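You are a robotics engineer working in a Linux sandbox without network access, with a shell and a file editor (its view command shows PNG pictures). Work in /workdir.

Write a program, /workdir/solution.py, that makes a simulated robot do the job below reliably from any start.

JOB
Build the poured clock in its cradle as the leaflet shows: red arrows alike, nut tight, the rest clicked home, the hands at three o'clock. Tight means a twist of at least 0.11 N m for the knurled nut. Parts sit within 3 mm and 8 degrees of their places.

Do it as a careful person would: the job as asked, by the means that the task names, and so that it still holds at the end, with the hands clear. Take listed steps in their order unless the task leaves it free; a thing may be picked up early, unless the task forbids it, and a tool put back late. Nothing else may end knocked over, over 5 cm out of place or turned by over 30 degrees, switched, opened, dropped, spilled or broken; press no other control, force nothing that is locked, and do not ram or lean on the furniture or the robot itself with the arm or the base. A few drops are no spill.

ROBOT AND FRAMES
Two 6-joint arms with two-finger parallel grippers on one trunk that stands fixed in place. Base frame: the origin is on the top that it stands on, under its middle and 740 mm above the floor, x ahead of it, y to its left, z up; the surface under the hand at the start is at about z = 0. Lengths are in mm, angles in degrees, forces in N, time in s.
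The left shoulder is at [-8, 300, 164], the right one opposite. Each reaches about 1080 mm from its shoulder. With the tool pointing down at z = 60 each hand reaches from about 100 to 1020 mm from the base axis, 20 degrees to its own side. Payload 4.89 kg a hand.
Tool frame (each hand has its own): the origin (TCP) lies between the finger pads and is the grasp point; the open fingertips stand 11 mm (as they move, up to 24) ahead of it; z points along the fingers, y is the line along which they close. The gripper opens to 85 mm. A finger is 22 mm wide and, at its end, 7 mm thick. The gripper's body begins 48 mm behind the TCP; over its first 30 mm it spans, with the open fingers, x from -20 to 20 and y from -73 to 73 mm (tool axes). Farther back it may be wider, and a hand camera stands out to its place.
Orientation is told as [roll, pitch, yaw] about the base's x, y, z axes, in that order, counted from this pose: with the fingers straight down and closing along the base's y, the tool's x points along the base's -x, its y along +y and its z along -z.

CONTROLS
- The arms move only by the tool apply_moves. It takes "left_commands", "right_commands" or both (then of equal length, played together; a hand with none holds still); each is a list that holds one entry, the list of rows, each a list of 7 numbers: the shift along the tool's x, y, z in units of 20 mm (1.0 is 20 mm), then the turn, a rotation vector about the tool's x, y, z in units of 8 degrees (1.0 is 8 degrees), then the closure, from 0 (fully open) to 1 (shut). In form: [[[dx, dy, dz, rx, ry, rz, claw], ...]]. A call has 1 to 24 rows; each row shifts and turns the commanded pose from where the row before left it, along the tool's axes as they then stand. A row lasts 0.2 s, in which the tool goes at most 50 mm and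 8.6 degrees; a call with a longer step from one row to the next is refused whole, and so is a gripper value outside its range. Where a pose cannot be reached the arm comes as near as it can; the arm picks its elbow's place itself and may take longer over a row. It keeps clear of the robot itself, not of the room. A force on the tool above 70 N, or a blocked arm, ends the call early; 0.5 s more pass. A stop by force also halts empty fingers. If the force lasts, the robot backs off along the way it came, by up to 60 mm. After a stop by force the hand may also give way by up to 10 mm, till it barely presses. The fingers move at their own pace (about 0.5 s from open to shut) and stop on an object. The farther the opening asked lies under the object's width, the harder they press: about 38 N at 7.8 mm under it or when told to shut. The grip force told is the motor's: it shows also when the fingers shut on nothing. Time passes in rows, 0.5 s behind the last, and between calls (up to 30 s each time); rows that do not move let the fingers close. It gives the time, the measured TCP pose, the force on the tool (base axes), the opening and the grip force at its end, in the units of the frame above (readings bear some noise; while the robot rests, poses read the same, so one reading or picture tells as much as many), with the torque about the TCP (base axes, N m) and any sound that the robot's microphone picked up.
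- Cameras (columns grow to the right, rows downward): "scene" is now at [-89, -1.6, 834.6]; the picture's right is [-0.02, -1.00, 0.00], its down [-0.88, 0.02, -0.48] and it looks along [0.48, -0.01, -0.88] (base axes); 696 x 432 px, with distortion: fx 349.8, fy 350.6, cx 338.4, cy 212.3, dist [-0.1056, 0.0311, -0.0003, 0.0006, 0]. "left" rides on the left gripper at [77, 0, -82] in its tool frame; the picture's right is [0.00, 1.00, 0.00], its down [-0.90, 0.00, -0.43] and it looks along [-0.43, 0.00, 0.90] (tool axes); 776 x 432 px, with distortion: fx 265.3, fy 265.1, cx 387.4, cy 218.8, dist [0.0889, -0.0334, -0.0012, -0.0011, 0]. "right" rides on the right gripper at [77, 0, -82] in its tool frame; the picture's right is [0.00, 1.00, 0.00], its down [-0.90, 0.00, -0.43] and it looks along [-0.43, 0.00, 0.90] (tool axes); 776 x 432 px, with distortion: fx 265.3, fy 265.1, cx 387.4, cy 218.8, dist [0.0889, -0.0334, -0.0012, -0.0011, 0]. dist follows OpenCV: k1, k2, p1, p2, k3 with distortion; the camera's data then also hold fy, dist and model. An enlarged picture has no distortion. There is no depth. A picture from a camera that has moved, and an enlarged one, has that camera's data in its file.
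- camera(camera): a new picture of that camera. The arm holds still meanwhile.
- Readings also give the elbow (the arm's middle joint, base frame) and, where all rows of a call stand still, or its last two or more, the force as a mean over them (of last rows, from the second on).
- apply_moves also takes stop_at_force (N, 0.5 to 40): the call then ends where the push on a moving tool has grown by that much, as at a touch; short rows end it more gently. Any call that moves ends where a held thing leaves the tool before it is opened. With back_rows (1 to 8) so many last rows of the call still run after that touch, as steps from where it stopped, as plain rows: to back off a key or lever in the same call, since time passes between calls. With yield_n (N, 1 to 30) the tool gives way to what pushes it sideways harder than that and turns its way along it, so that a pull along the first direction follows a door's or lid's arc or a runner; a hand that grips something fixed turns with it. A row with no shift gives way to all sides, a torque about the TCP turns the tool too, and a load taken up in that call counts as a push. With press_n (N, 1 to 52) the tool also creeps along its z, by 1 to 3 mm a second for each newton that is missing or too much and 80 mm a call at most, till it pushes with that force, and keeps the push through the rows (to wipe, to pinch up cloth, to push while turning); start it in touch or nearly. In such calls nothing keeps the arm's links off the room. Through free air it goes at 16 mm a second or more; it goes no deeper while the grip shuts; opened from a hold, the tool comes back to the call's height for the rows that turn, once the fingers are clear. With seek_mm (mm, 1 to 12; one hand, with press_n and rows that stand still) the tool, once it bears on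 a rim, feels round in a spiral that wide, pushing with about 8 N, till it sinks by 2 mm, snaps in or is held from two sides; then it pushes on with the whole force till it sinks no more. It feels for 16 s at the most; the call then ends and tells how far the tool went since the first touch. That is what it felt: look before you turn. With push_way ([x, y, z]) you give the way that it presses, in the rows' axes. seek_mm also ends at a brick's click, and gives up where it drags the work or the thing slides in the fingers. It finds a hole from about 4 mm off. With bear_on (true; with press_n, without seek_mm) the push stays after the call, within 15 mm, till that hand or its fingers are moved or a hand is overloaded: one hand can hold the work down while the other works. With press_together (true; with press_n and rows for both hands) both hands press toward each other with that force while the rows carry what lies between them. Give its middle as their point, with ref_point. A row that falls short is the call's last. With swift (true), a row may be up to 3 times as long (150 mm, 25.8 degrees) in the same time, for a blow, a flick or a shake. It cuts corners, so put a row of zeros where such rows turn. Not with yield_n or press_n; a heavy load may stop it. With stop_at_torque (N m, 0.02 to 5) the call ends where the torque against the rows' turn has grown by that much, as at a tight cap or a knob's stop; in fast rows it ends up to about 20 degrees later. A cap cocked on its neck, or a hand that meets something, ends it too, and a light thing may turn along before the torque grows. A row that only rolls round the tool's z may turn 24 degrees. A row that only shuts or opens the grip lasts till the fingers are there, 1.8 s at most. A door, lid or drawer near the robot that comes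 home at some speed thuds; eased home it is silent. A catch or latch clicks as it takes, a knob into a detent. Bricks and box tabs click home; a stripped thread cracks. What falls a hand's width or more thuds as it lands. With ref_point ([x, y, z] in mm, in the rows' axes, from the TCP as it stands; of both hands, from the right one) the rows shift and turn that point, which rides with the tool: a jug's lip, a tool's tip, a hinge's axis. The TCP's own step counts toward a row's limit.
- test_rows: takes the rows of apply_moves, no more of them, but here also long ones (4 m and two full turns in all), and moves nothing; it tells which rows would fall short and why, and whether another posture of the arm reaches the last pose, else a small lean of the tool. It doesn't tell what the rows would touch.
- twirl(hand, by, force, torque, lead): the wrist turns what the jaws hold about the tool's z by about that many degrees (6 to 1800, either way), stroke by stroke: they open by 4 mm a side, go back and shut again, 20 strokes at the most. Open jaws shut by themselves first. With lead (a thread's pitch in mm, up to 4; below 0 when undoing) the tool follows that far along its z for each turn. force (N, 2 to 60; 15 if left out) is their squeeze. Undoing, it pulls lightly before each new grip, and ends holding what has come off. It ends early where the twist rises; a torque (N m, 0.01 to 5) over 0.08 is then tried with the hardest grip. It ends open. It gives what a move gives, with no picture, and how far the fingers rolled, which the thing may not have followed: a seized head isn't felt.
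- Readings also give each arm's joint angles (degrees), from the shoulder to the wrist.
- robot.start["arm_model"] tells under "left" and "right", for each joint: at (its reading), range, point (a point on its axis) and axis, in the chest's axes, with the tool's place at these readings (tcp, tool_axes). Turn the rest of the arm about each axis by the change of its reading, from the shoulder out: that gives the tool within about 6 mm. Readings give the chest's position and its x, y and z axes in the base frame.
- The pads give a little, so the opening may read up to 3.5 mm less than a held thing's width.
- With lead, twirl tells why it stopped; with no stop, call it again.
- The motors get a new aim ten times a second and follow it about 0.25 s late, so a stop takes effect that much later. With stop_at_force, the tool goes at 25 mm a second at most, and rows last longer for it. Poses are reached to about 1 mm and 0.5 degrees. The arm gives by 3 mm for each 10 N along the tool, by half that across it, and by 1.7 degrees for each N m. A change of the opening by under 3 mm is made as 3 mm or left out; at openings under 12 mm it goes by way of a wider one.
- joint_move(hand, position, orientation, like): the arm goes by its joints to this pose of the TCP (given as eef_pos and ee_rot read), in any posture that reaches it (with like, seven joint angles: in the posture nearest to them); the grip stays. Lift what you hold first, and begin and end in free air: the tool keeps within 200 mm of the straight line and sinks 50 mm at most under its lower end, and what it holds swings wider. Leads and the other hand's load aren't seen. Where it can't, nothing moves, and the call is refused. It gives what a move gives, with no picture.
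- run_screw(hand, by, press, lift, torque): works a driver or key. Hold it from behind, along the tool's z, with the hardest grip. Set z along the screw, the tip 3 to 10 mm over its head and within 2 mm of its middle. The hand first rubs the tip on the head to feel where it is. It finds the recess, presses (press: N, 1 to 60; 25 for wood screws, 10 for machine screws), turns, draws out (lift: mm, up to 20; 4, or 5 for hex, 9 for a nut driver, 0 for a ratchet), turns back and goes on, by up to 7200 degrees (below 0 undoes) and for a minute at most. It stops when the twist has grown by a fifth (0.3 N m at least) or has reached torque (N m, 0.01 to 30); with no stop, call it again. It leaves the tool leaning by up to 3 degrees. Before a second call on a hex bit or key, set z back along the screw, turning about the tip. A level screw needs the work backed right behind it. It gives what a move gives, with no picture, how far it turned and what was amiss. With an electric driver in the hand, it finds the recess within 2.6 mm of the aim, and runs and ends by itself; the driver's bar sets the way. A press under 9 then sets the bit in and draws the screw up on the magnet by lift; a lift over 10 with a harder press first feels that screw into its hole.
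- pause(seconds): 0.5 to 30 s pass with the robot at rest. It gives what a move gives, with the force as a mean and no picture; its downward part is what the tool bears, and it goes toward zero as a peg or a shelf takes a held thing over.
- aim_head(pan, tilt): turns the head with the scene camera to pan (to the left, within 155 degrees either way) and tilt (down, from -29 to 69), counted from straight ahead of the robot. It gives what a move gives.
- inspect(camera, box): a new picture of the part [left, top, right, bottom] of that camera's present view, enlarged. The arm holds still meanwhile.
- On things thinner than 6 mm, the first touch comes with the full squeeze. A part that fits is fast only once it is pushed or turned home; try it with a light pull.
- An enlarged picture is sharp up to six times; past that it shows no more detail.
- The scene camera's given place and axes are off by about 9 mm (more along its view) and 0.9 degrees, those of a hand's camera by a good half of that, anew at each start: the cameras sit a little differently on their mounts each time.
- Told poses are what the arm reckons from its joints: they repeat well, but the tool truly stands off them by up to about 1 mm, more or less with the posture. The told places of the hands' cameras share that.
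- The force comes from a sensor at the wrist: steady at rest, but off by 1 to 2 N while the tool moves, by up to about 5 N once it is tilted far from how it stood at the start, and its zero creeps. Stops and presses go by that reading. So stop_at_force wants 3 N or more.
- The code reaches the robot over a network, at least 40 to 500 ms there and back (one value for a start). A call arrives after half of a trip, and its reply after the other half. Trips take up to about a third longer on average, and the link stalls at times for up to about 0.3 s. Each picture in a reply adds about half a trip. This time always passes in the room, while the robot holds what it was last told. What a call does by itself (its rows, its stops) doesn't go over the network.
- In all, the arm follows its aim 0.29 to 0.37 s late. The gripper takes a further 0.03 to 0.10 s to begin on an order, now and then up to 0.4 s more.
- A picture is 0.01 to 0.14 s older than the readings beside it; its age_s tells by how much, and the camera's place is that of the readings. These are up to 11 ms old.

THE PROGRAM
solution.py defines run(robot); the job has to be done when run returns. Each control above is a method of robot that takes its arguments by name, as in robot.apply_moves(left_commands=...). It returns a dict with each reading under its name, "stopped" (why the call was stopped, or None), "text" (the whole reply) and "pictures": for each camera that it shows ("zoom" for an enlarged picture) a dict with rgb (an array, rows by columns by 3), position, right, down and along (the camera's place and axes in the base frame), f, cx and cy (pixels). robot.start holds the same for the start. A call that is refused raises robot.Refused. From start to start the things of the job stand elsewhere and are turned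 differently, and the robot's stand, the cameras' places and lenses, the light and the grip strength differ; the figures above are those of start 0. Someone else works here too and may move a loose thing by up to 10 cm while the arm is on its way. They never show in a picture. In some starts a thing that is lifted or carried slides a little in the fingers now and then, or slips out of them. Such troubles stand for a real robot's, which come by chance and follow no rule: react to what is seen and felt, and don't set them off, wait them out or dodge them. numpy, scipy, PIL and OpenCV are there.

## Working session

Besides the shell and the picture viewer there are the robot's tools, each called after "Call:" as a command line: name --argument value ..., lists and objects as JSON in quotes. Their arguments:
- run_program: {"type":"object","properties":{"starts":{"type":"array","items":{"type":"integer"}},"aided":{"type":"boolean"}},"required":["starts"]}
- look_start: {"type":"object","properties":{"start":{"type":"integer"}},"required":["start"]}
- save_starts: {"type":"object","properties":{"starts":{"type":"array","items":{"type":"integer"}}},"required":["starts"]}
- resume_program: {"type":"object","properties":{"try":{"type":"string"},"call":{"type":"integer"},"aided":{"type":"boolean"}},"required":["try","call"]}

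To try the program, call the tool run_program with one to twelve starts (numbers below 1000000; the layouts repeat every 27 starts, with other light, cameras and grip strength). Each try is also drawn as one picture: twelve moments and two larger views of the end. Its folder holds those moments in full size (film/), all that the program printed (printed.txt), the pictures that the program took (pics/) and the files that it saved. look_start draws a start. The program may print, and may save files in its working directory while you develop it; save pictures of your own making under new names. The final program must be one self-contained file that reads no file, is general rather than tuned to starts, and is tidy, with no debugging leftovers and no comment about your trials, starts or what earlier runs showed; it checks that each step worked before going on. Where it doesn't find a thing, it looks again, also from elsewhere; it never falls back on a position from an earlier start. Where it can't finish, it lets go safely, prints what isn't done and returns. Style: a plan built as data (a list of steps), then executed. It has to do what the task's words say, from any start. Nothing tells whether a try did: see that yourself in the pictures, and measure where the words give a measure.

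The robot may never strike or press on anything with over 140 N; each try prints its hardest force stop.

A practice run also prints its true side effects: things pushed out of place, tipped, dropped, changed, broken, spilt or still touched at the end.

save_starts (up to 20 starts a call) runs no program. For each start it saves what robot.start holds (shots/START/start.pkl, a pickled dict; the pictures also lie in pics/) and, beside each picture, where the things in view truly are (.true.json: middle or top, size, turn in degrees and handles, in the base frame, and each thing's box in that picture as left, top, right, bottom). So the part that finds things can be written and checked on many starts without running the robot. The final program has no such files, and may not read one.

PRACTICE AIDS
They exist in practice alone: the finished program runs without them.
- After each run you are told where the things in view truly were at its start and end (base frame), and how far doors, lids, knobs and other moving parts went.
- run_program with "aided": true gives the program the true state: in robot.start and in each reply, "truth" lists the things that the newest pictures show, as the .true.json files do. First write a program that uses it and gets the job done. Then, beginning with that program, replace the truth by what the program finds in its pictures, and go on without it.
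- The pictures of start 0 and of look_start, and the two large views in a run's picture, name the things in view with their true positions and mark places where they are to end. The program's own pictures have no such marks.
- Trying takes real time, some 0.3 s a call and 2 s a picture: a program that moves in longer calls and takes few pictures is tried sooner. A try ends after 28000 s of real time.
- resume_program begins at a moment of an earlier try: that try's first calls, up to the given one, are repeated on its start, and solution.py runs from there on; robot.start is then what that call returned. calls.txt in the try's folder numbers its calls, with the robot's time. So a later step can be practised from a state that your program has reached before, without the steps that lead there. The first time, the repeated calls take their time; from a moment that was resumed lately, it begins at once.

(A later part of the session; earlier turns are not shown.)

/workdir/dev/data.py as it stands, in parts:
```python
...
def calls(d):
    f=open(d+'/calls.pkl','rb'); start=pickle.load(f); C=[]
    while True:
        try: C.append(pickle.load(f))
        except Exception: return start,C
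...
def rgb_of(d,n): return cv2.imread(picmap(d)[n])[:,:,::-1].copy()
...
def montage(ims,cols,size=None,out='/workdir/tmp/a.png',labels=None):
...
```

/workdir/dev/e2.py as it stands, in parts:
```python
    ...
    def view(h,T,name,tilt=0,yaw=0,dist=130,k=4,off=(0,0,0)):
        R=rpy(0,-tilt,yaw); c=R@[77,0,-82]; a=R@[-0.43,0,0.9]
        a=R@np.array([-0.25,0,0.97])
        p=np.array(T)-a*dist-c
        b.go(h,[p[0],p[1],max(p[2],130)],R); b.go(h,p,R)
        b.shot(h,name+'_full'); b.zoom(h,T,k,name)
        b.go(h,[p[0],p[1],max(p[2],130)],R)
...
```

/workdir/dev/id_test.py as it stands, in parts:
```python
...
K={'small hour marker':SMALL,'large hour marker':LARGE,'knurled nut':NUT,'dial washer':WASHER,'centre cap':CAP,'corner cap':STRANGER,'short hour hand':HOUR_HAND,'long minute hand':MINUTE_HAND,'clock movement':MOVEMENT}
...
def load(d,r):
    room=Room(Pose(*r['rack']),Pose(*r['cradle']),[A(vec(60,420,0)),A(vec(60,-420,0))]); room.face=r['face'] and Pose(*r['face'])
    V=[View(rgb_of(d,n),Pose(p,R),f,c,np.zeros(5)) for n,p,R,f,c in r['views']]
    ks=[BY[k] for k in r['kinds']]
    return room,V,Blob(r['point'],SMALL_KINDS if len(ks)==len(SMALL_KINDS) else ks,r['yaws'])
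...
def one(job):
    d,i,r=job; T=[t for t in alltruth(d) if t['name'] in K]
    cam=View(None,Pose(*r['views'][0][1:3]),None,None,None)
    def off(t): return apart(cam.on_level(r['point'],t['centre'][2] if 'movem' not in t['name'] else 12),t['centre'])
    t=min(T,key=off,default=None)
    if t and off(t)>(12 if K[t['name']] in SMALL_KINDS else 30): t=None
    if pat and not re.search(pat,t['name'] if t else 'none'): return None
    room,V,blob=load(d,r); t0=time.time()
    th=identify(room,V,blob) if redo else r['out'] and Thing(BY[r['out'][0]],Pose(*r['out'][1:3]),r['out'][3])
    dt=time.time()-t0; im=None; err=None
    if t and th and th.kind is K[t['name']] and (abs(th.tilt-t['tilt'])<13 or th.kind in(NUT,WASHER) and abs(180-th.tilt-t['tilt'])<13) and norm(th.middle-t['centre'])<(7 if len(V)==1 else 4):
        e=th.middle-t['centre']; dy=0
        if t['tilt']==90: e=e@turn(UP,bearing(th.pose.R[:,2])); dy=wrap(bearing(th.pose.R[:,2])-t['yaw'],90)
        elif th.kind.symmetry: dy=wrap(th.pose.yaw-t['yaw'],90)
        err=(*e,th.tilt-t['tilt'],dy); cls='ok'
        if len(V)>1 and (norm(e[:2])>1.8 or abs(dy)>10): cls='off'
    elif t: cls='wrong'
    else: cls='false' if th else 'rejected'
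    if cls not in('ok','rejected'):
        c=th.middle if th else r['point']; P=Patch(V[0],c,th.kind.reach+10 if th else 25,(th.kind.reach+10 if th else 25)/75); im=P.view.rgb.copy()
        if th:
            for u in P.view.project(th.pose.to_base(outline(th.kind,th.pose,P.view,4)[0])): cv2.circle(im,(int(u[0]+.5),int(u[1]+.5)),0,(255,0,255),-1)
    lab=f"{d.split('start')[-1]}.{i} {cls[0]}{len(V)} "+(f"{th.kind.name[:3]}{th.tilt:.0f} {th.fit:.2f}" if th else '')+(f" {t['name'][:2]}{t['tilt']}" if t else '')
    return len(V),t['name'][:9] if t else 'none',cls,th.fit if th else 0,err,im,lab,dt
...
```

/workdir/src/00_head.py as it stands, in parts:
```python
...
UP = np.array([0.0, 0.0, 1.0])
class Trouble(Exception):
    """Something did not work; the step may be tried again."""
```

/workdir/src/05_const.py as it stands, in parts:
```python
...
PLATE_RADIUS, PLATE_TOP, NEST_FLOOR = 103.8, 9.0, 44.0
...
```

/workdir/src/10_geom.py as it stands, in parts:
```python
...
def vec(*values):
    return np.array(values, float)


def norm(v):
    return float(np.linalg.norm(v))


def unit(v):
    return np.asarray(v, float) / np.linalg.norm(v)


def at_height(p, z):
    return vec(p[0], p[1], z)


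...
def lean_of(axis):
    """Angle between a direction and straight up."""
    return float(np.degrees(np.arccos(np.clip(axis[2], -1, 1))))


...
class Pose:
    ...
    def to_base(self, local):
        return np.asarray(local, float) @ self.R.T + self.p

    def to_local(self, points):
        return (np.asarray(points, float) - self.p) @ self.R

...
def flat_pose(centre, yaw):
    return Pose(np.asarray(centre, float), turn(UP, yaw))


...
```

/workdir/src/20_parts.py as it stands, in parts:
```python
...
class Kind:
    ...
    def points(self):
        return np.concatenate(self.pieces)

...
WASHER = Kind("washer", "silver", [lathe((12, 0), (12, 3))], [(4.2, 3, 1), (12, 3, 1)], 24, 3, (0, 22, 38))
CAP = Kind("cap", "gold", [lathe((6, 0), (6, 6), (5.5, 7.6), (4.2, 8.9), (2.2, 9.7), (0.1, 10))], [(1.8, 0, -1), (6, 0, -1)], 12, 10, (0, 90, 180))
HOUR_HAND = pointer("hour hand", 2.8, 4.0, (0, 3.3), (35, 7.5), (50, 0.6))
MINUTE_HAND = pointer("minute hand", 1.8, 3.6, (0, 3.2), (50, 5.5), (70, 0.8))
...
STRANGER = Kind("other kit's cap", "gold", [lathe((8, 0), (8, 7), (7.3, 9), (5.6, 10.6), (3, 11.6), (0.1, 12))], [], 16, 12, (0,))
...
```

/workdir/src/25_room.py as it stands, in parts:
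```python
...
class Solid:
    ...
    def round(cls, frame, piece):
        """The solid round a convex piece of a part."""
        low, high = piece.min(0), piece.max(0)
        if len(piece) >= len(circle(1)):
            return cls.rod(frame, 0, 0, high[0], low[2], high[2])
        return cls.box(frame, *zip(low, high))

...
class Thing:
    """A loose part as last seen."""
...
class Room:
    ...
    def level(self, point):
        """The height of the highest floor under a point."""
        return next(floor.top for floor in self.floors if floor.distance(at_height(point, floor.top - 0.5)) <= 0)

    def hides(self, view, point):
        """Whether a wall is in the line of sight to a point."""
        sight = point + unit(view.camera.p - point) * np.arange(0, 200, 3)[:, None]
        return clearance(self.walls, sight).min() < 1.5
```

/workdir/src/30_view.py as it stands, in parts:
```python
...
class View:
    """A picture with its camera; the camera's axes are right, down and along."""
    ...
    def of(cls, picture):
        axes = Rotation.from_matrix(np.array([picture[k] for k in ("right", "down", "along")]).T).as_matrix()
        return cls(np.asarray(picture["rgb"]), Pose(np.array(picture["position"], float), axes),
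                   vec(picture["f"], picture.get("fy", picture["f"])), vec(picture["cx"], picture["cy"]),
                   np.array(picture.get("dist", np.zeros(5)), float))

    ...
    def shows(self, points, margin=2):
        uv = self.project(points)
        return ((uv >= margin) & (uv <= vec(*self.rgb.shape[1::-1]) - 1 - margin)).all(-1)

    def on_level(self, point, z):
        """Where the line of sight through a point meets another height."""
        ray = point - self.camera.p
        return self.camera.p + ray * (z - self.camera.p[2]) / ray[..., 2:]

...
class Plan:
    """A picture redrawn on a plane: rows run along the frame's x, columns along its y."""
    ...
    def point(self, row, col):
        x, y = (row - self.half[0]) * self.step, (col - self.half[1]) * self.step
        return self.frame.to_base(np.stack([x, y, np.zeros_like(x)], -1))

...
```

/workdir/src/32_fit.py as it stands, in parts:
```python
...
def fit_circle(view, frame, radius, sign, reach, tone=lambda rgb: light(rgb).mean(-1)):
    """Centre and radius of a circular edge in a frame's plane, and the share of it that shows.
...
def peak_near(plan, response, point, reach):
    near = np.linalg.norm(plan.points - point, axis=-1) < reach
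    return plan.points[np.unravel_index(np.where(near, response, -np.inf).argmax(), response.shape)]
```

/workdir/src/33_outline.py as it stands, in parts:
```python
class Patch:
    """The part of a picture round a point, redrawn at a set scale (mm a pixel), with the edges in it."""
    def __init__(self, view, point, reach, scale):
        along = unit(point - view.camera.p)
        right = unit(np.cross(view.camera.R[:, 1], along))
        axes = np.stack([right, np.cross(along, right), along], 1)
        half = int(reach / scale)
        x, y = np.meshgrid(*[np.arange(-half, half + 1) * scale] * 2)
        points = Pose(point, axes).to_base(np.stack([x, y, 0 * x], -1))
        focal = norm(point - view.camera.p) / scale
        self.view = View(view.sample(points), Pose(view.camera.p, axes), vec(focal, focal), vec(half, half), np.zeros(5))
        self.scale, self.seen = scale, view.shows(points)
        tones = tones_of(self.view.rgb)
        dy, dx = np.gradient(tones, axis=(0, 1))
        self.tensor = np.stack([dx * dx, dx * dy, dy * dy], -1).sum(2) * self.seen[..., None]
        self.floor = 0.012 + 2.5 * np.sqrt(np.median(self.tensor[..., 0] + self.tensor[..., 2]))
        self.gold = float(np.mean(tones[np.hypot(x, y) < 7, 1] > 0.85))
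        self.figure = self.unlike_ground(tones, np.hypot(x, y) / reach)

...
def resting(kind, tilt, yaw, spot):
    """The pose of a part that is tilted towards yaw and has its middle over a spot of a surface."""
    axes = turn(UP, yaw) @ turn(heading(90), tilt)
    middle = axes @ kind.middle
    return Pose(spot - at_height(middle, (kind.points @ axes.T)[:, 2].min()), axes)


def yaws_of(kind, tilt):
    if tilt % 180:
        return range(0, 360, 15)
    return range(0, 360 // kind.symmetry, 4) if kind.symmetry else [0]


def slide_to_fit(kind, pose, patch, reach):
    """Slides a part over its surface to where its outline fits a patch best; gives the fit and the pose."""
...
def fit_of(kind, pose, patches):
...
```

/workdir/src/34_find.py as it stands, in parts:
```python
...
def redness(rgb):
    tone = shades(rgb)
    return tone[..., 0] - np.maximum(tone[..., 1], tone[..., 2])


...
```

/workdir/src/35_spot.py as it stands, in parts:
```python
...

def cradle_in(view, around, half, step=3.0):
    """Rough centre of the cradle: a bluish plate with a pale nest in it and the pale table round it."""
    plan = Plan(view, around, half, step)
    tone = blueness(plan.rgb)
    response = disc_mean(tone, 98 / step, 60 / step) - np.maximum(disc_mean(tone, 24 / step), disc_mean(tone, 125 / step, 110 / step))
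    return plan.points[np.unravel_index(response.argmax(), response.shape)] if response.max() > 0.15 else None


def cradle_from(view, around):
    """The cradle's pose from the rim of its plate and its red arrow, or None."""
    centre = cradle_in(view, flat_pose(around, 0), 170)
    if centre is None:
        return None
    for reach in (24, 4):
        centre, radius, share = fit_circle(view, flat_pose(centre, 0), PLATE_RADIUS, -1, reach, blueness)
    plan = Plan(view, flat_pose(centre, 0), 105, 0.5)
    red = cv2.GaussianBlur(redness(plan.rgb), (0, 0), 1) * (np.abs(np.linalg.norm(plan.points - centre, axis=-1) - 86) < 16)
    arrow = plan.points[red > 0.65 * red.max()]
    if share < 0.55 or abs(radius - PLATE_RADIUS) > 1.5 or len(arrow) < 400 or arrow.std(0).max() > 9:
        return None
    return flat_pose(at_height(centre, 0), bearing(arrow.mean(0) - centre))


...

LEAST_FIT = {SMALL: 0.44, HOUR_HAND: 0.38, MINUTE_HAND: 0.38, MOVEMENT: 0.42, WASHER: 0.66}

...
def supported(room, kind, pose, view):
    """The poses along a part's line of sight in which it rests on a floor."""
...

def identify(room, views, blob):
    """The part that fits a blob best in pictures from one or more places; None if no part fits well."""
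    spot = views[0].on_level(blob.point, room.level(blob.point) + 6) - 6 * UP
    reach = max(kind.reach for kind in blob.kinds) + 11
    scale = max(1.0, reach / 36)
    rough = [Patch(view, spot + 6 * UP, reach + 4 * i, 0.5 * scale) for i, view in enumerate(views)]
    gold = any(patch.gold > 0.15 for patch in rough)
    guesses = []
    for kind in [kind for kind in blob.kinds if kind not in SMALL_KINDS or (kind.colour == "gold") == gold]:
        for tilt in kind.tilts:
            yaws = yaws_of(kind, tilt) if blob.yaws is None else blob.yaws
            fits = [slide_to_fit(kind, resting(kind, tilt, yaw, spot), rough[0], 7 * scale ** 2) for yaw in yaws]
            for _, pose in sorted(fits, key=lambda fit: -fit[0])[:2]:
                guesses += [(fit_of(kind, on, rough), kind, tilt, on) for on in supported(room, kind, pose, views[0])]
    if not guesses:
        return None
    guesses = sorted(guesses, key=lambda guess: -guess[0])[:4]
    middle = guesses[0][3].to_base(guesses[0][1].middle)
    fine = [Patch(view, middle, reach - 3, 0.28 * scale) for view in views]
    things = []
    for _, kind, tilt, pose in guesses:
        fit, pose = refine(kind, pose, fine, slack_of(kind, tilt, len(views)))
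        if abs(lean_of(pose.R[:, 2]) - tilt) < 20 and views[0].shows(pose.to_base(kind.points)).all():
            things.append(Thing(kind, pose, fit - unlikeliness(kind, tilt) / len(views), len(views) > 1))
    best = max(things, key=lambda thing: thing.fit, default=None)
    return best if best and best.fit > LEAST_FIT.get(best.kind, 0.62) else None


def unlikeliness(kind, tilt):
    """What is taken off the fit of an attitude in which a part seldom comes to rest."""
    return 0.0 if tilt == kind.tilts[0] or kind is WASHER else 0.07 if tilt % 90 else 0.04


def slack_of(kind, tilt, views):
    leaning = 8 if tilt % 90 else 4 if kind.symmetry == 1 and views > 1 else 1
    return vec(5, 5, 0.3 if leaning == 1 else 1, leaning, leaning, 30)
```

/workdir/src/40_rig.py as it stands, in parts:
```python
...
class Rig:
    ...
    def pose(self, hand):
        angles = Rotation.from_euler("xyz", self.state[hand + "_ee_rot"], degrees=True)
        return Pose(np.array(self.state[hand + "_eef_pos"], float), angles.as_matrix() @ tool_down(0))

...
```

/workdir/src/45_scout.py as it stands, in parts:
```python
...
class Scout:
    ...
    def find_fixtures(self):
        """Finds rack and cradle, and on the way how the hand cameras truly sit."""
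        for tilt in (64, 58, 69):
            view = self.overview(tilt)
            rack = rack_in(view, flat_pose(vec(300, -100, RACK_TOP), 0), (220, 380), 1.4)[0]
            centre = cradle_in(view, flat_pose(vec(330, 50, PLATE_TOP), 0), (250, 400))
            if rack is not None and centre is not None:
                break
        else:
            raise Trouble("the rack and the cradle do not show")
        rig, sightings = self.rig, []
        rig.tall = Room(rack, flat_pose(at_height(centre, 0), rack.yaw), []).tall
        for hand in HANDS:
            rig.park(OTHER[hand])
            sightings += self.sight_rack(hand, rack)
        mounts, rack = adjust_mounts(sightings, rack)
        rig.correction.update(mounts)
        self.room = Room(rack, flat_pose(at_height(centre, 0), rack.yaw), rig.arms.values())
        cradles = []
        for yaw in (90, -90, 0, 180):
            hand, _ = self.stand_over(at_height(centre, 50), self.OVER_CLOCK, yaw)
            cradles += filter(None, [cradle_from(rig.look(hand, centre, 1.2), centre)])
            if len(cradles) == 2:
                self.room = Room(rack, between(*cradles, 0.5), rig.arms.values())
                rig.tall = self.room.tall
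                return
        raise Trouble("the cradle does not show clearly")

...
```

Call:
run_program --starts '[3,4,13,18,21,25]' --aided true

```text
start 3: the program ran to its end; ended at 346 s after 301 calls; force stops 0; side effects: none; picture: runs/022_start3/film.png
truly, at the start (base frame, mm): clock movement middle [129.0, -44.0, 28.0], turned 164.0 degrees; poured clock face middle [384.0, 320.0, 65.0], turned -68.0 degrees; dial washer middle [360.0, -212.0, 14.0], turned -86.0 degrees; knurled nut middle [316.0, -298.0, 4.0], turned 13.0 degrees; large hour marker middle [391.0, 174.0, 8.0], turned -101.0 degrees; large hour marker middle [447.0, 9.0, 8.0], turned 122.0 degrees; large hour marker middle [248.0, 226.0, 8.0], turned 138.0 degrees; large hour marker middle [173.0, 159.0, 8.0], turned 120.0 degrees; small hour marker middle [10.0, -208.0, 7.0], turned -20.0 degrees; small hour marker middle [12.0, -84.0, 7.0], turned 148.0 degrees; small hour marker middle [232.0, 59.0, 16.0], turned 64.0 degrees; small hour marker middle [418.0, -340.0, 7.0], turned 82.0 degrees; small hour marker middle [525.0, -203.0, 7.0], turned -87.0 degrees; small hour marker middle [390.0, 211.0, 7.0], turned 40.0 degrees; short hour hand middle [365.0, -134.0, 15.0], turned -86.0 degrees; long minute hand middle [402.0, -163.0, 15.0], turned 178.0 degrees
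truly, at the end (base frame, mm): clock movement middle [129.0, -44.0, 28.0], turned 164.0 degrees; poured clock face middle [384.0, 320.0, 65.0], turned -68.0 degrees; dial washer middle [360.0, -212.0, 14.0], turned -86.0 degrees; knurled nut middle [316.0, -298.0, 4.0], turned 13.0 degrees; large hour marker middle [391.0, 174.0, 8.0], turned -101.0 degrees; large hour marker middle [447.0, 9.0, 8.0], turned 122.0 degrees; large hour marker middle [248.0, 226.0, 8.0], turned 138.0 degrees; large hour marker middle [173.0, 159.0, 8.0], turned 120.0 degrees; small hour marker middle [93.0, -270.0, 7.0], turned -96.0 degrees; small hour marker middle [10.0, -208.0, 7.0], turned -20.0 degrees; small hour marker middle [12.0, -84.0, 7.0], turned 148.0 degrees; small hour marker middle [232.0, 59.0, 16.0], turned 64.0 degrees; small hour marker middle [418.0, -340.0, 7.0], turned 82.0 degrees; small hour marker middle [525.0, -203.0, 7.0], turned -87.0 degrees; small hour marker middle [390.0, 211.0, 7.0], turned 40.0 degrees; short hour hand middle [365.0, -134.0, 15.0], turned -86.0 degrees
125 cap1hou1lar4min1mov1nut1oth4sma9was1
cap1hou1lar4min1mov1nut1oth4sma8was1
real 328 s

start 4: the program ran to its end; ended at 259 s after 284 calls; force stops 0; side effects: none; picture: runs/022_start4/film.png
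truly, at the start (base frame, mm): clock movement middle [82.0, 80.0, 28.0], turned 33.0 degrees; poured clock face middle [345.0, 291.0, 65.0], turned -64.0 degrees; dial washer middle [408.0, -221.0, 12.0], turned -93.0 degrees; knurled nut middle [461.0, -285.0, 4.0], turned 50.0 degrees; large hour marker middle [344.0, 124.0, 17.0], turned -63.0 degrees; large hour marker middle [216.0, -267.0, 8.0], turned -130.0 degrees; large hour marker middle [291.0, -279.0, 12.0], turned 176.0 degrees; large hour marker middle [565.0, -225.0, 8.0], turned 6.0 degrees; small hour marker middle [510.0, -5.0, 7.0], turned 102.0 degrees; small hour marker middle [294.0, 192.0, 7.0], turned -38.0 degrees; small hour marker middle [252.0, -34.0, 7.0], turned -24.0 degrees; small hour marker middle [243.0, 166.0, 7.0], turned 119.0 degrees; small hour marker middle [338.0, 197.0, 7.0], turned -132.0 degrees; small hour marker middle [386.0, -56.0, 7.0], turned 93.0 degrees; small hour marker middle [475.0, -23.0, 7.0], turned 129.0 degrees; small hour marker middle [476.0, -44.0, 7.0], turned 109.0 degrees
truly, at the end (base frame, mm): clock movement middle [82.0, 80.0, 28.0], turned 33.0 degrees; poured clock face middle [345.0, 291.0, 65.0], turned -64.0 degrees; dial washer middle [408.0, -221.0, 12.0], turned -93.0 degrees; knurled nut middle [461.0, -285.0, 4.0], turned 50.0 degrees; large hour marker middle [344.0, 124.0, 17.0], turned -63.0 degrees; large hour marker middle [216.0, -267.0, 8.0], turned -130.0 degrees; large hour marker middle [291.0, -279.0, 12.0], turned 176.0 degrees; large hour marker middle [565.0, -225.0, 8.0], turned 6.0 degrees; small hour marker middle [510.0, -5.0, 7.0], turned 102.0 degrees; small hour marker middle [294.0, 192.0, 7.0], turned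 -38.0 degrees; small hour marker middle [252.0, -34.0, 7.0], turned -24.0 degrees; small hour marker middle [243.0, 166.0, 7.0], turned 119.0 degrees; small hour marker middle [338.0, 197.0, 7.0], turned -132.0 degrees; small hour marker middle [386.0, -56.0, 7.0], turned 93.0 degrees; small hour marker middle [475.0, -23.0, 7.0], turned 129.0 degrees; small hour marker middle [476.0, -44.0, 7.0], turned 109.0 degrees
130 cap1hou1lar3min1mov1nut1oth4sma8was1
cap1hou1lar3min1mov1nut1oth4sma8was1
real 287 s

start 13: the program ran to its end; ended at 307 s after 276 calls; force stops 0; side effects: none; picture: runs/022_start13/film.png
truly, at the start (base frame, mm): clock movement middle [86.0, 214.0, 28.0], turned 143.0 degrees; poured clock face middle [379.0, 421.0, 65.0], turned -60.0 degrees; dial washer middle [382.0, -163.0, 10.0], turned -88.0 degrees; knurled nut middle [78.0, -33.0, 4.0], turned 102.0 degrees; large hour marker middle [201.0, -377.0, 8.0], turned 88.0 degrees; large hour marker middle [248.0, 111.0, 17.0], turned -70.0 degrees; large hour marker middle [118.0, 60.0, 8.0], turned -106.0 degrees; large hour marker middle [216.0, 14.0, 8.0], turned 142.0 degrees; small hour marker middle [229.0, 234.0, 7.0], turned 36.0 degrees; small hour marker middle [332.0, -237.0, 7.0], turned 2.0 degrees; small hour marker middle [464.0, -22.0, 7.0], turned -129.0 degrees; small hour marker middle [333.0, 160.0, 16.0], turned -134.0 degrees; small hour marker middle [162.0, -76.0, 7.0], turned -146.0 degrees; small hour marker middle [451.0, -157.0, 7.0], turned 168.0 degrees; small hour marker middle [469.0, -287.0, 7.0], turned -111.0 degrees; small hour marker middle [314.0, -272.0, 7.0], turned -105.0 degrees
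truly, at the end (base frame, mm): clock movement middle [86.0, 214.0, 28.0], turned 143.0 degrees; poured clock face middle [379.0, 421.0, 65.0], turned -60.0 degrees; dial washer middle [382.0, -163.0, 10.0], turned -88.0 degrees; knurled nut middle [78.0, -33.0, 4.0], turned 102.0 degrees; large hour marker middle [201.0, -377.0, 8.0], turned 88.0 degrees; large hour marker middle [248.0, 111.0, 17.0], turned -70.0 degrees; large hour marker middle [118.0, 60.0, 8.0], turned -106.0 degrees; large hour marker middle [216.0, 14.0, 8.0], turned 142.0 degrees; small hour marker middle [229.0, 234.0, 7.0], turned 36.0 degrees; small hour marker middle [332.0, -237.0, 7.0], turned 2.0 degrees; small hour marker middle [464.0, -22.0, 7.0], turned -129.0 degrees; small hour marker middle [333.0, 160.0, 16.0], turned -134.0 degrees; small hour marker middle [162.0, -76.0, 7.0], turned -146.0 degrees; small hour marker middle [451.0, -157.0, 7.0], turned 168.0 degrees; small hour marker middle [469.0, -287.0, 7.0], turned -111.0 degrees; small hour marker middle [314.0, -272.0, 7.0], turned -105.0 degrees
126 cap1hou1lar4min1mov1nut1oth4sma8was1
cap1hou1lar4min1mov1nut1oth4sma9was1
real 294 s

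start 18: the program ran to its end; ended at 235 s after 300 calls; force stops 0; side effects: none; picture: runs/022_start18/film.png
truly, at the start (base frame, mm): clock movement middle [223.0, 411.0, 28.0], turned -52.0 degrees; poured clock face middle [441.0, 388.0, 65.0], turned -13.0 degrees; dial washer middle [424.0, -163.0, 12.0], turned -84.0 degrees; knurled nut middle [200.0, -197.0, 4.0], turned 88.0 degrees; large hour marker middle [220.0, -394.0, 8.0], turned -24.0 degrees; large hour marker middle [496.0, -168.0, 8.0], turned -105.0 degrees; large hour marker middle [441.0, -299.0, 8.0], turned 128.0 degrees; large hour marker middle [247.0, 6.0, 8.0], turned 53.0 degrees; small hour marker middle [492.0, 156.0, 7.0], turned -145.0 degrees; small hour marker middle [314.0, 99.0, 16.0], turned 15.0 degrees; small hour marker middle [297.0, 59.0, 16.0], turned -156.0 degrees; small hour marker middle [356.0, 34.0, 16.0], turned 60.0 degrees; small hour marker middle [461.0, -231.0, 7.0], turned -57.0 degrees; small hour marker middle [468.0, 79.0, 6.0], turned -24.0 degrees; small hour marker middle [401.0, 139.0, 16.0], turned -113.0 degrees; short hour hand middle [410.0, -80.0, 15.0], turned -90.0 degrees
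truly, at the end (base frame, mm): clock movement middle [223.0, 411.0, 28.0], turned -52.0 degrees; poured clock face middle [441.0, 388.0, 65.0], turned -13.0 degrees; dial washer middle [424.0, -163.0, 12.0], turned -84.0 degrees; knurled nut middle [200.0, -197.0, 4.0], turned 88.0 degrees; large hour marker middle [220.0, -394.0, 8.0], turned -24.0 degrees; large hour marker middle [496.0, -168.0, 8.0], turned -105.0 degrees; large hour marker middle [441.0, -299.0, 8.0], turned 128.0 degrees; large hour marker middle [247.0, 6.0, 8.0], turned 53.0 degrees; small hour marker middle [492.0, 156.0, 7.0], turned -145.0 degrees; small hour marker middle [314.0, 99.0, 16.0], turned 15.0 degrees; small hour marker middle [297.0, 59.0, 16.0], turned -156.0 degrees; small hour marker middle [356.0, 34.0, 16.0], turned 60.0 degrees; small hour marker middle [461.0, -231.0, 7.0], turned -57.0 degrees; small hour marker middle [468.0, 79.0, 6.0], turned -24.0 degrees; small hour marker middle [401.0, 139.0, 16.0], turned -113.0 degrees; short hour hand middle [410.0, -80.0, 15.0], turned -90.0 degrees
130 cap1hou1lar4min1mov1nut1oth4sma9was1
cap1hou1lar4min1mov1nut1oth4sma7was2
real 274 s

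start 21: the program ran to its end; ended at 77 s after 53 calls; force stops 0; side effects: none; picture: runs/022_start21/film.png
truly, at the start (base frame, mm): clock movement middle [51.0, 136.0, 28.0], turned 85.0 degrees; poured clock face middle [328.0, 351.0, 65.0], turned -14.0 degrees; dial washer middle [370.0, -215.0, 14.0], turned -94.0 degrees; knurled nut middle [82.0, -183.0, 4.0], turned -155.0 degrees; large hour marker middle [357.0, 5.0, 17.0], turned 176.0 degrees; large hour marker middle [424.0, 1.0, 8.0], turned 16.0 degrees; large hour marker middle [197.0, 225.0, 8.0], turned -167.0 degrees; large hour marker middle [252.0, 83.0, 17.0], turned -126.0 degrees; small hour marker middle [355.0, 178.0, 7.0], turned 166.0 degrees; small hour marker middle [488.0, -193.0, 7.0], turned 129.0 degrees; small hour marker middle [490.0, -257.0, 7.0], turned -118.0 degrees; small hour marker middle [184.0, 11.0, 7.0], turned -82.0 degrees; small hour marker middle [325.0, 115.0, 16.0], turned 59.0 degrees; small hour marker middle [260.0, -329.0, 11.0], turned -21.0 degrees; small hour marker middle [173.0, -330.0, 7.0], turned -31.0 degrees; short hour hand middle [358.0, -135.0, 15.0], turned -83.0 degrees
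truly, at the end (base frame, mm): clock movement middle [51.0, 136.0, 28.0], turned 85.0 degrees; poured clock face middle [328.0, 351.0, 65.0], turned -14.0 degrees; dial washer middle [370.0, -215.0, 14.0], turned -94.0 degrees; knurled nut middle [82.0, -183.0, 4.0], turned -155.0 degrees; large hour marker middle [357.0, 5.0, 17.0], turned 176.0 degrees; large hour marker middle [424.0, 1.0, 8.0], turned 16.0 degrees; large hour marker middle [197.0, 225.0, 8.0], turned -167.0 degrees; large hour marker middle [252.0, 83.0, 17.0], turned -126.0 degrees; small hour marker middle [355.0, 178.0, 7.0], turned 166.0 degrees; small hour marker middle [488.0, -193.0, 7.0], turned 129.0 degrees; small hour marker middle [95.0, 26.0, 7.0], turned -180.0 degrees; small hour marker middle [490.0, -257.0, 7.0], turned -118.0 degrees; small hour marker middle [184.0, 11.0, 7.0], turned -82.0 degrees; small hour marker middle [325.0, 115.0, 16.0], turned 59.0 degrees; small hour marker middle [260.0, -329.0, 11.0], turned -21.0 degrees; small hour marker middle [173.0, -330.0, 7.0], turned -31.0 degrees
Traceback (most recent call last):
  File "solution.py", line 1469, in run
    try: _run(p)
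         ~~~~^^^
  File "solution.py", line 1424, in run
    rig=Rig(robot); sc=Scout(rig); sc.find_fixtures(); log('CRADLE',sc.room.cradle.p,sc.room.cradle.yaw)
                                   ~~~~~~~~~~~~~~~~^^
  File "solution.py", line 1236, in find_fixtures
    raise Trouble("the cradle does not show clearly")
<run_path>.Trouble: the cradle does not show clearly

real 58 s

start 25: the program ran to its end; ended at 256 s after 305 calls; force stops 0; side effects: none; picture: runs/022_start25/film.png
truly, at the start (base frame, mm): clock movement middle [320.0, 224.0, 28.0], turned 89.0 degrees; poured clock face middle [316.0, 336.0, 65.0], turned -24.0 degrees; dial washer middle [370.0, -212.0, 14.0], turned -81.0 degrees; knurled nut middle [362.0, -350.0, 4.0], turned 69.0 degrees; large hour marker middle [113.0, -87.0, 8.0], turned -73.0 degrees; large hour marker middle [236.0, -393.0, 8.0], turned 154.0 degrees; large hour marker middle [108.0, -17.0, 8.0], turned 42.0 degrees; large hour marker middle [411.0, -40.0, 8.0], turned 155.0 degrees; small hour marker middle [480.0, 39.0, 7.0], turned 159.0 degrees; small hour marker middle [431.0, -214.0, 11.0], turned -144.0 degrees; small hour marker middle [424.0, -287.0, 7.0], turned -88.0 degrees; short hour hand middle [359.0, -131.0, 15.0], turned -94.0 degrees; long minute hand middle [410.0, -140.0, 15.0], turned 180.0 degrees; leaflet middle [593.0, 2.0, 133.0], turned -91.0 degrees; corner cap middle [404.0, -455.0, 6.0], turned -90.0 degrees; corner cap middle [356.0, -455.0, 6.0], turned -90.0 degrees
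truly, at the end (base frame, mm): clock movement middle [320.0, 224.0, 28.0], turned 89.0 degrees; poured clock face middle [316.0, 336.0, 65.0], turned -24.0 degrees; dial washer middle [370.0, -212.0, 14.0], turned -81.0 degrees; knurled nut middle [362.0, -350.0, 4.0], turned 69.0 degrees; large hour marker middle [113.0, -87.0, 8.0], turned -73.0 degrees; large hour marker middle [236.0, -393.0, 8.0], turned 154.0 degrees; large hour marker middle [108.0, -17.0, 8.0], turned 42.0 degrees; large hour marker middle [411.0, -40.0, 8.0], turned 155.0 degrees; small hour marker middle [480.0, 39.0, 7.0], turned 159.0 degrees; small hour marker middle [431.0, -214.0, 11.0], turned -144.0 degrees; small hour marker middle [207.0, 180.0, 7.0], turned 87.0 degrees; small hour marker middle [424.0, -287.0, 7.0], turned -88.0 degrees; small hour marker middle [256.0, 26.0, 16.0], turned 154.0 degrees; small hour marker middle [251.0, -267.0, 11.0], turned -58.0 degrees; short hour hand middle [359.0, -131.0, 15.0], turned -94.0 degrees; long minute hand middle [410.0, -140.0, 15.0], turned 180.0 degrees
135 cap1hou2lar4min1mov1nut1oth4sma9was1
cap1hou1lar4min1mov1nut1oth4sma9was1
real 295 s
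```

```bash
cd /workdir && python3 dev/id_test.py runs/022_start{3,4,13,18,25} && cat > tmp/t.py <<'E'
exec(open('/workdir/dev/data.py').read())
d='runs/022_start21'
C=[c for c in calls(d)[1] if c[1]=='inspect'][-4:]
ims=[]
for c in C:
    p=dict(c[3]['pictures']['zoom']); p['rgb']=rgb_of(d,c[0]); v=View.of(p); ims.append(v.rgb)
    centre=cradle_in(v,flat_pose(vec(310,60,9),0),170); print(centre)
    if centre is None: continue
    for reach in (24, 4):
        centre, radius, share = fit_circle(v, flat_pose(centre, 0), PLATE_RADIUS, -1, reach, blueness); print(centre,radius,share)
    plan = Plan(v, flat_pose(centre, 0), 105, 0.5)
    red = cv2.GaussianBlur(redness(plan.rgb), (0, 0), 1) * (np.abs(np.linalg.norm(plan.points - centre, axis=-1) - 86) < 16)
    arrow = plan.points[red > 0.65 * red.max()]; print(len(arrow),arrow.std(0),red.max())
montage(ims,4,(388,218),out='tmp/b.png')
E
python3 tmp/t.py
```

```text
1 centre ca ok1 fit [0.94 0.94 0.94 0.94 0.94] m [ 0.3 -0.1  0.   0.   0. ] sd [0. 0. 0. 0. 0.] 
1 clock mov ok5 wrong4 fit [0.57 0.57 0.62 0.67 0.69] m [ 0.3 -0.1  0.1  1.1  0.4] sd [1.3 0.4 0.1 0.9 0.4] 
1 corner ca ok4 fit [0.85 0.85 0.87 0.88 0.88] m [-0.2 -0.3  0.1  0.4  0. ] sd [0.2 0.3 0.  0.  0. ] 
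1 dial wash wrong1 ok5 fit [0.67 0.72 0.8  0.82 0.83] m [ 0.3 -1.  -1.2 -0.7  0. ] sd [0.5 1.2 1.5 1.3 0. ] 
1 knurled n ok5 fit [0.84 0.84 0.85 0.9  0.9 ] m [-0.4 -0.1 -0.   0.6  0. ] sd [0.4 0.6 0.  0.2 0. ] 
1 large hou ok18 wrong5 fit [0.76 0.8  0.85 0.89 0.91] m [ 0.  -0.2  0.   0.3  0. ] sd [0.5 1.1 0.9 0.2 0. ] 
1 long minu ok3 fit [0.48 0.5  0.59 0.78 0.82] m [ 0.1  0.1  0.3 -2.7  0.6] sd [0.4 0.6 0.  4.5 1.1] 
1 none rejected322 false53 fit [0.   0.   0.   0.68 0.93] 
1 short hou ok4 fit [0.47 0.48 0.52 0.74 0.83] m [ 0.2 -0.3  0.3  0.4 -0.1] sd [0.4 0.3 0.  0.1 0.5] 
1 small hou ok34 wrong19 fit [0.45 0.47 0.55 0.65 0.69] m [-0.2 -0.2 -0.7 -0.   0.3] sd [0.8 0.8 1.  0.2 2.4] 
2 centre ca ok1 fit [0.9 0.9 0.9 0.9 0.9] m [-0.  -0.5  0.5  0.4  0. ] sd [0. 0. 0. 0. 0.] 
2 clock mov ok5 fit [0.59 0.62 0.67 0.76 0.77] m [ 0.3  0.2 -0.6  1.4 -0.1] sd [0.7 0.5 0.1 0.5 0.3] 
2 dial wash ok5 fit [0.73 0.75 0.81 0.85 0.85] m [ 0.2 -0.1  0.4 -0.3  0. ] sd [0.4 0.3 0.4 1.5 0. ] 
2 knurled n ok5 fit [0.8  0.81 0.83 0.85 0.85] m [-0.   0.3  0.2  0.2  0. ] sd [0.4 0.3 0.1 0.1 0. ] 
2 large hou ok19 wrong1 fit [0.78 0.8  0.84 0.88 0.89] m [-0.  -0.1  0.4  0.5  0. ] sd [0.4 0.3 0.2 0.2 0. ] 
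2 long minu ok3 fit [0.45 0.47 0.55 0.63 0.65] m [-0.1 -0.3  1.2  0.4  0.6] sd [0.3 0.1 0.7 1.7 0.2] 
2 none false7 rejected5 fit [0.   0.   0.58 0.91 0.92] 
2 short hou ok4 fit [0.47 0.47 0.54 0.62 0.63] m [ 0.1 -0.1  1.1  2.3 -0. ] sd [0.4 0.4 0.4 0.4 0.2] 
2 small hou ok36 wrong2 fit [0.46 0.51 0.56 0.63 0.69] m [-0.2  0.  -0.5 -0.   0. ] sd [0.4 0.4 0.2 0.3 1.7] 
[325.  48.   9.]
[325.51  52.21   9.  ] 102.93423858554434 0.75
[324.64  52.13   9.  ] 102.69204959599026 0.5208333333333334
861 [5.23 3.89 0.  ] 0.98798597
None
None
[325.  66.   9.]
[322.09  68.58   9.  ] 103.43103009102813 0.5416666666666666
[322.32  68.21   9.  ] 103.17949327253422 0.375
801 [4.98 3.74 0.  ] 1.0073119
```

View /workdir/tmp/a.png

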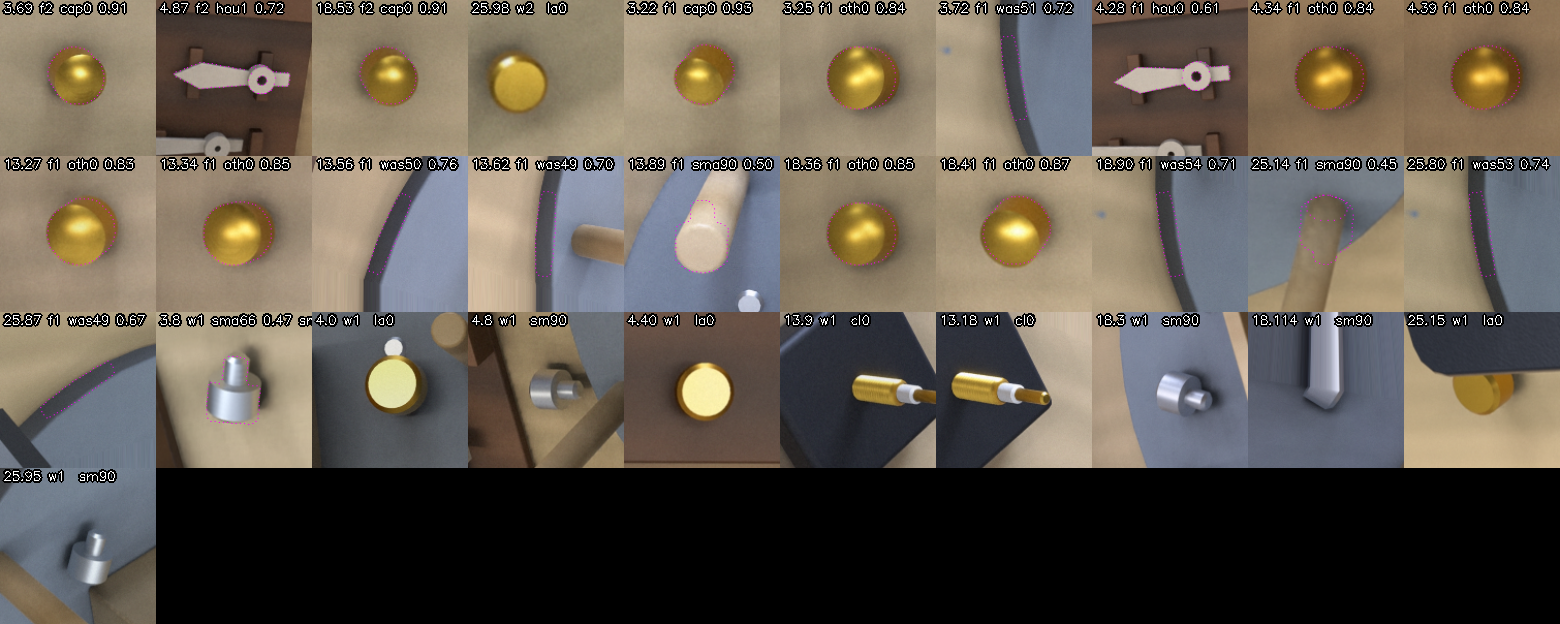

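View /workdir/tmp/b.png

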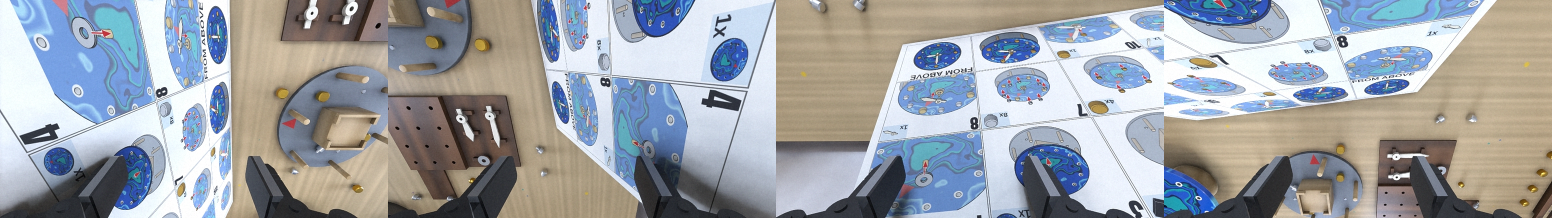

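```bash
cd /workdir && cat > tmp/t.py <<'E'
import sys; sys.argv=sys.argv[:1]
exec(open('/workdir/dev/id_test.py').read().split("if __name__")[0])
_refine=refine
def refine(kind,pose,p,s):
    f,q=_refine(kind,pose,p,s); print('   ',kind.name[:5],round(lean_of(pose.R[:,2])),'->',round(lean_of(q.R[:,2])),round(f,2),q.to_base(kind.middle).round(1),'gold',round(p[0].gold,2)); return f,q
for k in '4.0 4.40 25.98 18.3 25.95 4.8 13.9 3.8'.split():
    s,i=k.split('.'); d='runs/022_start'+s; r=pickle.load(open(d+'/ident.pkl','rb'))[int(i)]
    room,V,blob=load(d,r); print(k,blob.point.round(),[x.name[:3] for x in blob.kinds],room.level(blob.point)); identify(room,V,blob)
E
python3 tmp/t.py
```

```text
4.0 [342. 119.   8.] ['sma', 'lar', 'nut', 'was', 'cap', 'oth'] 9.0
    washe 38 -> 42 0.5 [342.9 125.5  17.4] gold 0.16
    small 60 -> 60 0.51 [341.3 119.2  15.3] gold 0.16
    washe 38 -> 34 0.47 [339.5 122.4  17.4] gold 0.16
    small 60 -> 57 0.48 [342.1 119.8  15.5] gold 0.16
4.40 [ 291. -280.    8.] ['sma', 'lar', 'nut', 'was', 'cap', 'oth'] 4.0
    washe 38 -> 39 0.47 [ 288.8 -279.7    8.6] gold 0.13
    washe 38 -> 39 0.47 [ 288.7 -280.3   12.6] gold 0.13
    washe 38 -> 39 0.46 [ 288.7 -279.2    8.6] gold 0.13
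    washe 38 -> 39 0.46 [ 288.6 -279.8   12.6] gold 0.13
25.98 [118. -78.   3.] ['hou', 'min'] 0.0
    minut 0 -> 2 0.17 [118.7 -61.7   3.4] gold 0.0
    hour  0 -> 5 0.18 [119.2 -70.5   3.1] gold 0.0
    hour  0 -> 5 0.17 [117.2 -70.1   2.9] gold 0.0
    minut 0 -> 7 0.19 [119.5 -61.7   4.7] gold 0.0
18.3 [352.  24.   8.] ['sma', 'lar', 'nut', 'was', 'cap', 'oth'] 9.0
    small 60 -> 56 0.45 [355.8  32.4  15.1] gold 0.0
    small 60 -> 62 0.43 [355.6  32.5  15.2] gold 0.0
    small 0 -> 0 0.44 [354.5  29.3   8.3] gold 0.0
    small 0 -> 0 0.44 [355.3  35.7  17.2] gold 0.0
25.95 [258.  25.   8.] ['sma', 'lar', 'nut', 'was', 'cap', 'oth'] 9.0
    small 60 -> 62 0.44 [257.   25.7  15.2] gold 0.0
    small 60 -> 51 0.42 [257.1  25.7  15.4] gold 0.0
    small 90 -> 90 0.38 [256.7  25.3  15.5] gold 0.0
    small 90 -> 90 0.31 [256.8  23.2  15.5] gold 0.0
4.8 [384. -61.   8.] ['sma', 'lar', 'nut', 'was', 'cap', 'oth'] 0.0
    small 60 -> 58 0.48 [385.6 -59.5   6.1] gold 0.0
    small 60 -> 62 0.46 [385.3 -59.5   6.2] gold 0.0
    small 0 -> 0 0.46 [381.  -56.    8.3] gold 0.0
    small 90 -> 90 0.39 [385.4 -61.6   6.5] gold 0.0
13.9 [ 85. 218.   8.] ['mov'] 0.0
    movem 0 -> 2 0.47 [ 83.3 213.6  28.1] gold 0.41
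    movem 0 -> 2 0.47 [ 83.3 213.6  28.1] gold 0.41
3.8 [216. -52.   8.] ['sma', 'lar', 'nut', 'was', 'cap', 'oth'] 0.0
    small 60 -> 66 0.54 [215.7 -52.3   6.1] gold 0.0
    small 60 -> 65 0.49 [215.5 -53.1   6.2] gold 0.0
    small 0 -> 0 0.48 [215.5 -48.2   8.2] gold 0.0
    small 180 -> 180 0.47 [216.8 -51.8   8.2] gold 0.0
```

```bash
cd /workdir && python3 - <<'E'
s=open('src/35_spot.py').read()
old=s[s.index("def identify("):s.index("def unlikeliness")]
s=s.replace(old,'''def identify(room, views, blob):
    """The part that fits a blob best in pictures from one or more places; None if no part fits well."""
    spot = views[0].on_level(blob.point, room.level(blob.point) + 6) - 6 * UP
    reach = max(kind.reach for kind in blob.kinds) + 11
    scale = max(1.0, reach / 36)
    rough = [Patch(view, spot + 6 * UP, reach + 4 * i, 0.5 * scale) for i, view in enumerate(views)]
    gold = max(patch.gold for patch in rough)
    guesses = []
    for kind in blob.kinds:
        if kind.colour == "gold" and gold < 0.04 or kind.colour == "silver" and gold > 0.25:
            continue
        for tilt in kind.tilts:
            yaws = yaws_of(kind, tilt) if blob.yaws is None else blob.yaws
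            fits = [slide_to_fit(kind, resting(kind, tilt, yaw, spot), rough[0], 8 * scale ** 2) for yaw in yaws]
            for _, pose in sorted(fits, key=lambda fit: -fit[0])[:3]:
                guesses += [(fit_of(kind, on, rough) - unlikeliness(kind, tilt), kind, tilt, on)
                            for on in supported(room, kind, pose, views[0])]
    guesses = sorted(guesses, key=lambda guess: -guess[0])[:6]
    things = []
    for _, kind, tilt, pose in guesses:
        fine = [Patch(view, pose.to_base(kind.middle), reach - 3, 0.28 * scale) for view in views]
        fit, pose = refine(kind, pose, fine, slack_of(kind, tilt, len(views)))
        thing = Thing(kind, pose, fit - unlikeliness(kind, tilt) / len(views), len(views) > 1)
        if abs(thing.tilt - tilt) < 20 and any(in_plain_sight(room, thing, view) for view in views):
            things.append(thing)
    best = max(things, key=lambda thing: thing.fit, default=None)
    return best if best and best.fit > LEAST_FIT.get(best.kind, 0.62) else None


def in_plain_sight(room, thing, view):
    """Whether a picture shows all of a part; a washer seen edge-on cannot be told from the edge of a stand."""
    edge_on = thing.kind is WASHER and unit(thing.pose.to_local(view.camera.p))[2] < 0.5
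    return view.shows(thing.pose.to_base(thing.kind.points)).all() and not edge_on and not room.hides(view, thing.middle)


''')
s=s.replace("SMALL: 0.44","SMALL: 0.42")
open('src/35_spot.py','w').write(s)
s=open('src/33_outline.py').read()
s=s.replace("tones[np.hypot(x, y) < 7, 1] > 0.85","tones[np.hypot(x, y) < 10, 1] > 0.85")
open('src/33_outline.py','w').write(s)
s=open('src/34_find.py').read()
s=s.replace('''def cradle_in(view, around, half, step=3.0):
    """Rough centre of the cradle: a bluish plate with a pale nest in it and the pale table round it."""
    plan = Plan(view, around, half, step)
''','''def cradle_in(view, around, reach, step=3.0):
    """Rough centre of the cradle: a bluish plate with a pale nest in it and the pale table round it."""
    plan = Plan(view, flat_pose(around, 0), reach + 130, step)
''').replace('''    return plan.points[np.unravel_index(response.argmax(), response.shape)] if response.max() > 0.15 else None
''','''    return peak_near(plan, response, around, reach)
''').replace('''    centre = cradle_in(view, flat_pose(around, 0), 170)
    if centre is None:
        return None
''','''    centre = cradle_in(view, around, 70)
''')
open('src/34_find.py','w').write(s)
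s=open('src/45_scout.py').read()
s=s.replace('''            centre = cradle_in(view, flat_pose(vec(330, 50, PLATE_TOP), 0), (250, 400))
            if rack is not None and centre is not None:
                break
        else:
            raise Trouble("the rack and the cradle do not show")
''','''            if rack is not None:
                break
        else:
            raise Trouble("the rack does not show")
        centre = cradle_in(view, at_height(rack.to_base(vec(30, 230, 0)), PLATE_TOP), 90)
''')
open('src/45_scout.py','w').write(s)
E
python3 - <<'E'
import re
s=open('/workdir/dev/id_test.py').read()
s=s.replace("else: cls='false' if th else 'rejected'","else: cls='rejected' if not th else 'other' if th.kind in(CAP,STRANGER,HOUR_HAND,MINUTE_HAND) and th.fit>0.6 else 'false'").replace("if cls not in('ok','rejected'):","if cls not in('ok','rejected','other'):")
s=s.replace("    if pat and not","    if t and K[t['name']].name not in r['kinds']: t=None\n    if pat and not")
open('/workdir/dev/id_test.py','w').write(s)
E
time python3 dev/id_test.py runs/022_start{3,4,13,18,25} -r
```

```text
1 centre ca ok1 fit [0.94 0.94 0.94 0.94 0.94] m [ 0.3 -0.1  0.   0.   0. ] sd [0. 0. 0. 0. 0.] 0.5s
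1 clock mov ok5 wrong1 fit [0.55 0.56 0.63 0.68 0.69] m [ 0.2 -0.1  0.1  0.9  0.2] sd [1.2 0.6 0.1 0.7 0.2] 0.6s
1 corner ca ok4 fit [0.85 0.85 0.87 0.88 0.88] m [-0.1 -0.3  0.   0.4  0. ] sd [0.1 0.3 0.  0.  0. ] 0.5s
1 dial wash wrong2 ok4 fit [0.8  0.8  0.8  0.82 0.83] m [ 0.3 -0.6 -0.7 -0.5  0. ] sd [0.5 1.6 1.5 1.2 0. ] 0.5s
1 knurled n ok5 fit [0.84 0.84 0.86 0.9  0.9 ] m [-0.4 -0.1 -0.   0.5  0. ] sd [0.4 0.6 0.  0.1 0. ] 0.5s
1 large hou ok21 wrong1 fit [0.76 0.8  0.84 0.89 0.91] m [-0.2 -0.1  0.2  0.4  0. ] sd [0.6 0.6 0.  0.2 0. ] 0.5s
1 long minu wrong2 ok1 fit [0.49 0.49 0.49 0.49 0.49] m [ 0.2 -0.3  0.3  0.3  0.1] sd [0. 0. 0. 0. 0.] 1.0s
1 none rejected350 false7 other22 fit [0.   0.   0.   0.   0.93] 0.5s
1 short hou ok4 fit [0.51 0.51 0.53 0.74 0.83] m [ 0.2 -0.3  0.3  0.4 -0.2] sd [0.4 0.3 0.  0.1 0.5] 1.0s
1 small hou ok41 wrong12 fit [0.44 0.47 0.54 0.65 0.69] m [-0.1 -0.2 -0.7 -0.   0.1] sd [0.8 0.8 0.9 0.2 2.7] 0.5s
2 centre ca ok1 fit [0.9 0.9 0.9 0.9 0.9] m [-0.  -0.5  0.5  0.4  0. ] sd [0. 0. 0. 0. 0.] 0.8s
2 clock mov ok5 fit [0.59 0.62 0.68 0.76 0.77] m [ 0.3  0.1 -0.6  1.4 -0.1] sd [0.7 0.5 0.1 0.5 0.3] 0.9s
2 dial wash ok5 fit [0.73 0.75 0.81 0.85 0.85] m [ 0.2 -0.1  0.4 -0.4  0. ] sd [0.4 0.3 0.4 1.  0. ] 0.8s
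2 knurled n ok5 fit [0.8  0.81 0.83 0.85 0.85] m [-0.   0.3  0.2  0.3  0. ] sd [0.4 0.3 0.1 0.1 0. ] 0.7s
2 large hou ok19 fit [0.78 0.8  0.83 0.88 0.89] m [-0.  -0.1  0.4  0.4  0. ] sd [0.4 0.3 0.2 0.2 0. ] 0.8s
2 long minu ok3 fit [0.49 0.5  0.53 0.63 0.65] m [-0.2 -0.3  1.2  0.7  0.6] sd [0.4 0.1 0.7 1.7 0.2] 1.8s
2 none other6 rejected6 false1 fit [0.   0.   0.54 0.91 0.92] 1.0s
2 short hou ok4 fit [0.47 0.47 0.54 0.62 0.63] m [ 0.1 -0.1  1.1  2.2 -0.1] sd [0.4 0.4 0.4 0.4 0.3] 1.7s
2 small hou ok36 wrong2 fit [0.43 0.51 0.56 0.63 0.69] m [-0.2  0.  -0.5 -0.3  0.2] sd [0.5 0.4 0.2 1.7 1.8] 0.8s
real	2m46.562s
user	5m23.061s
sys	0m4.730s
```

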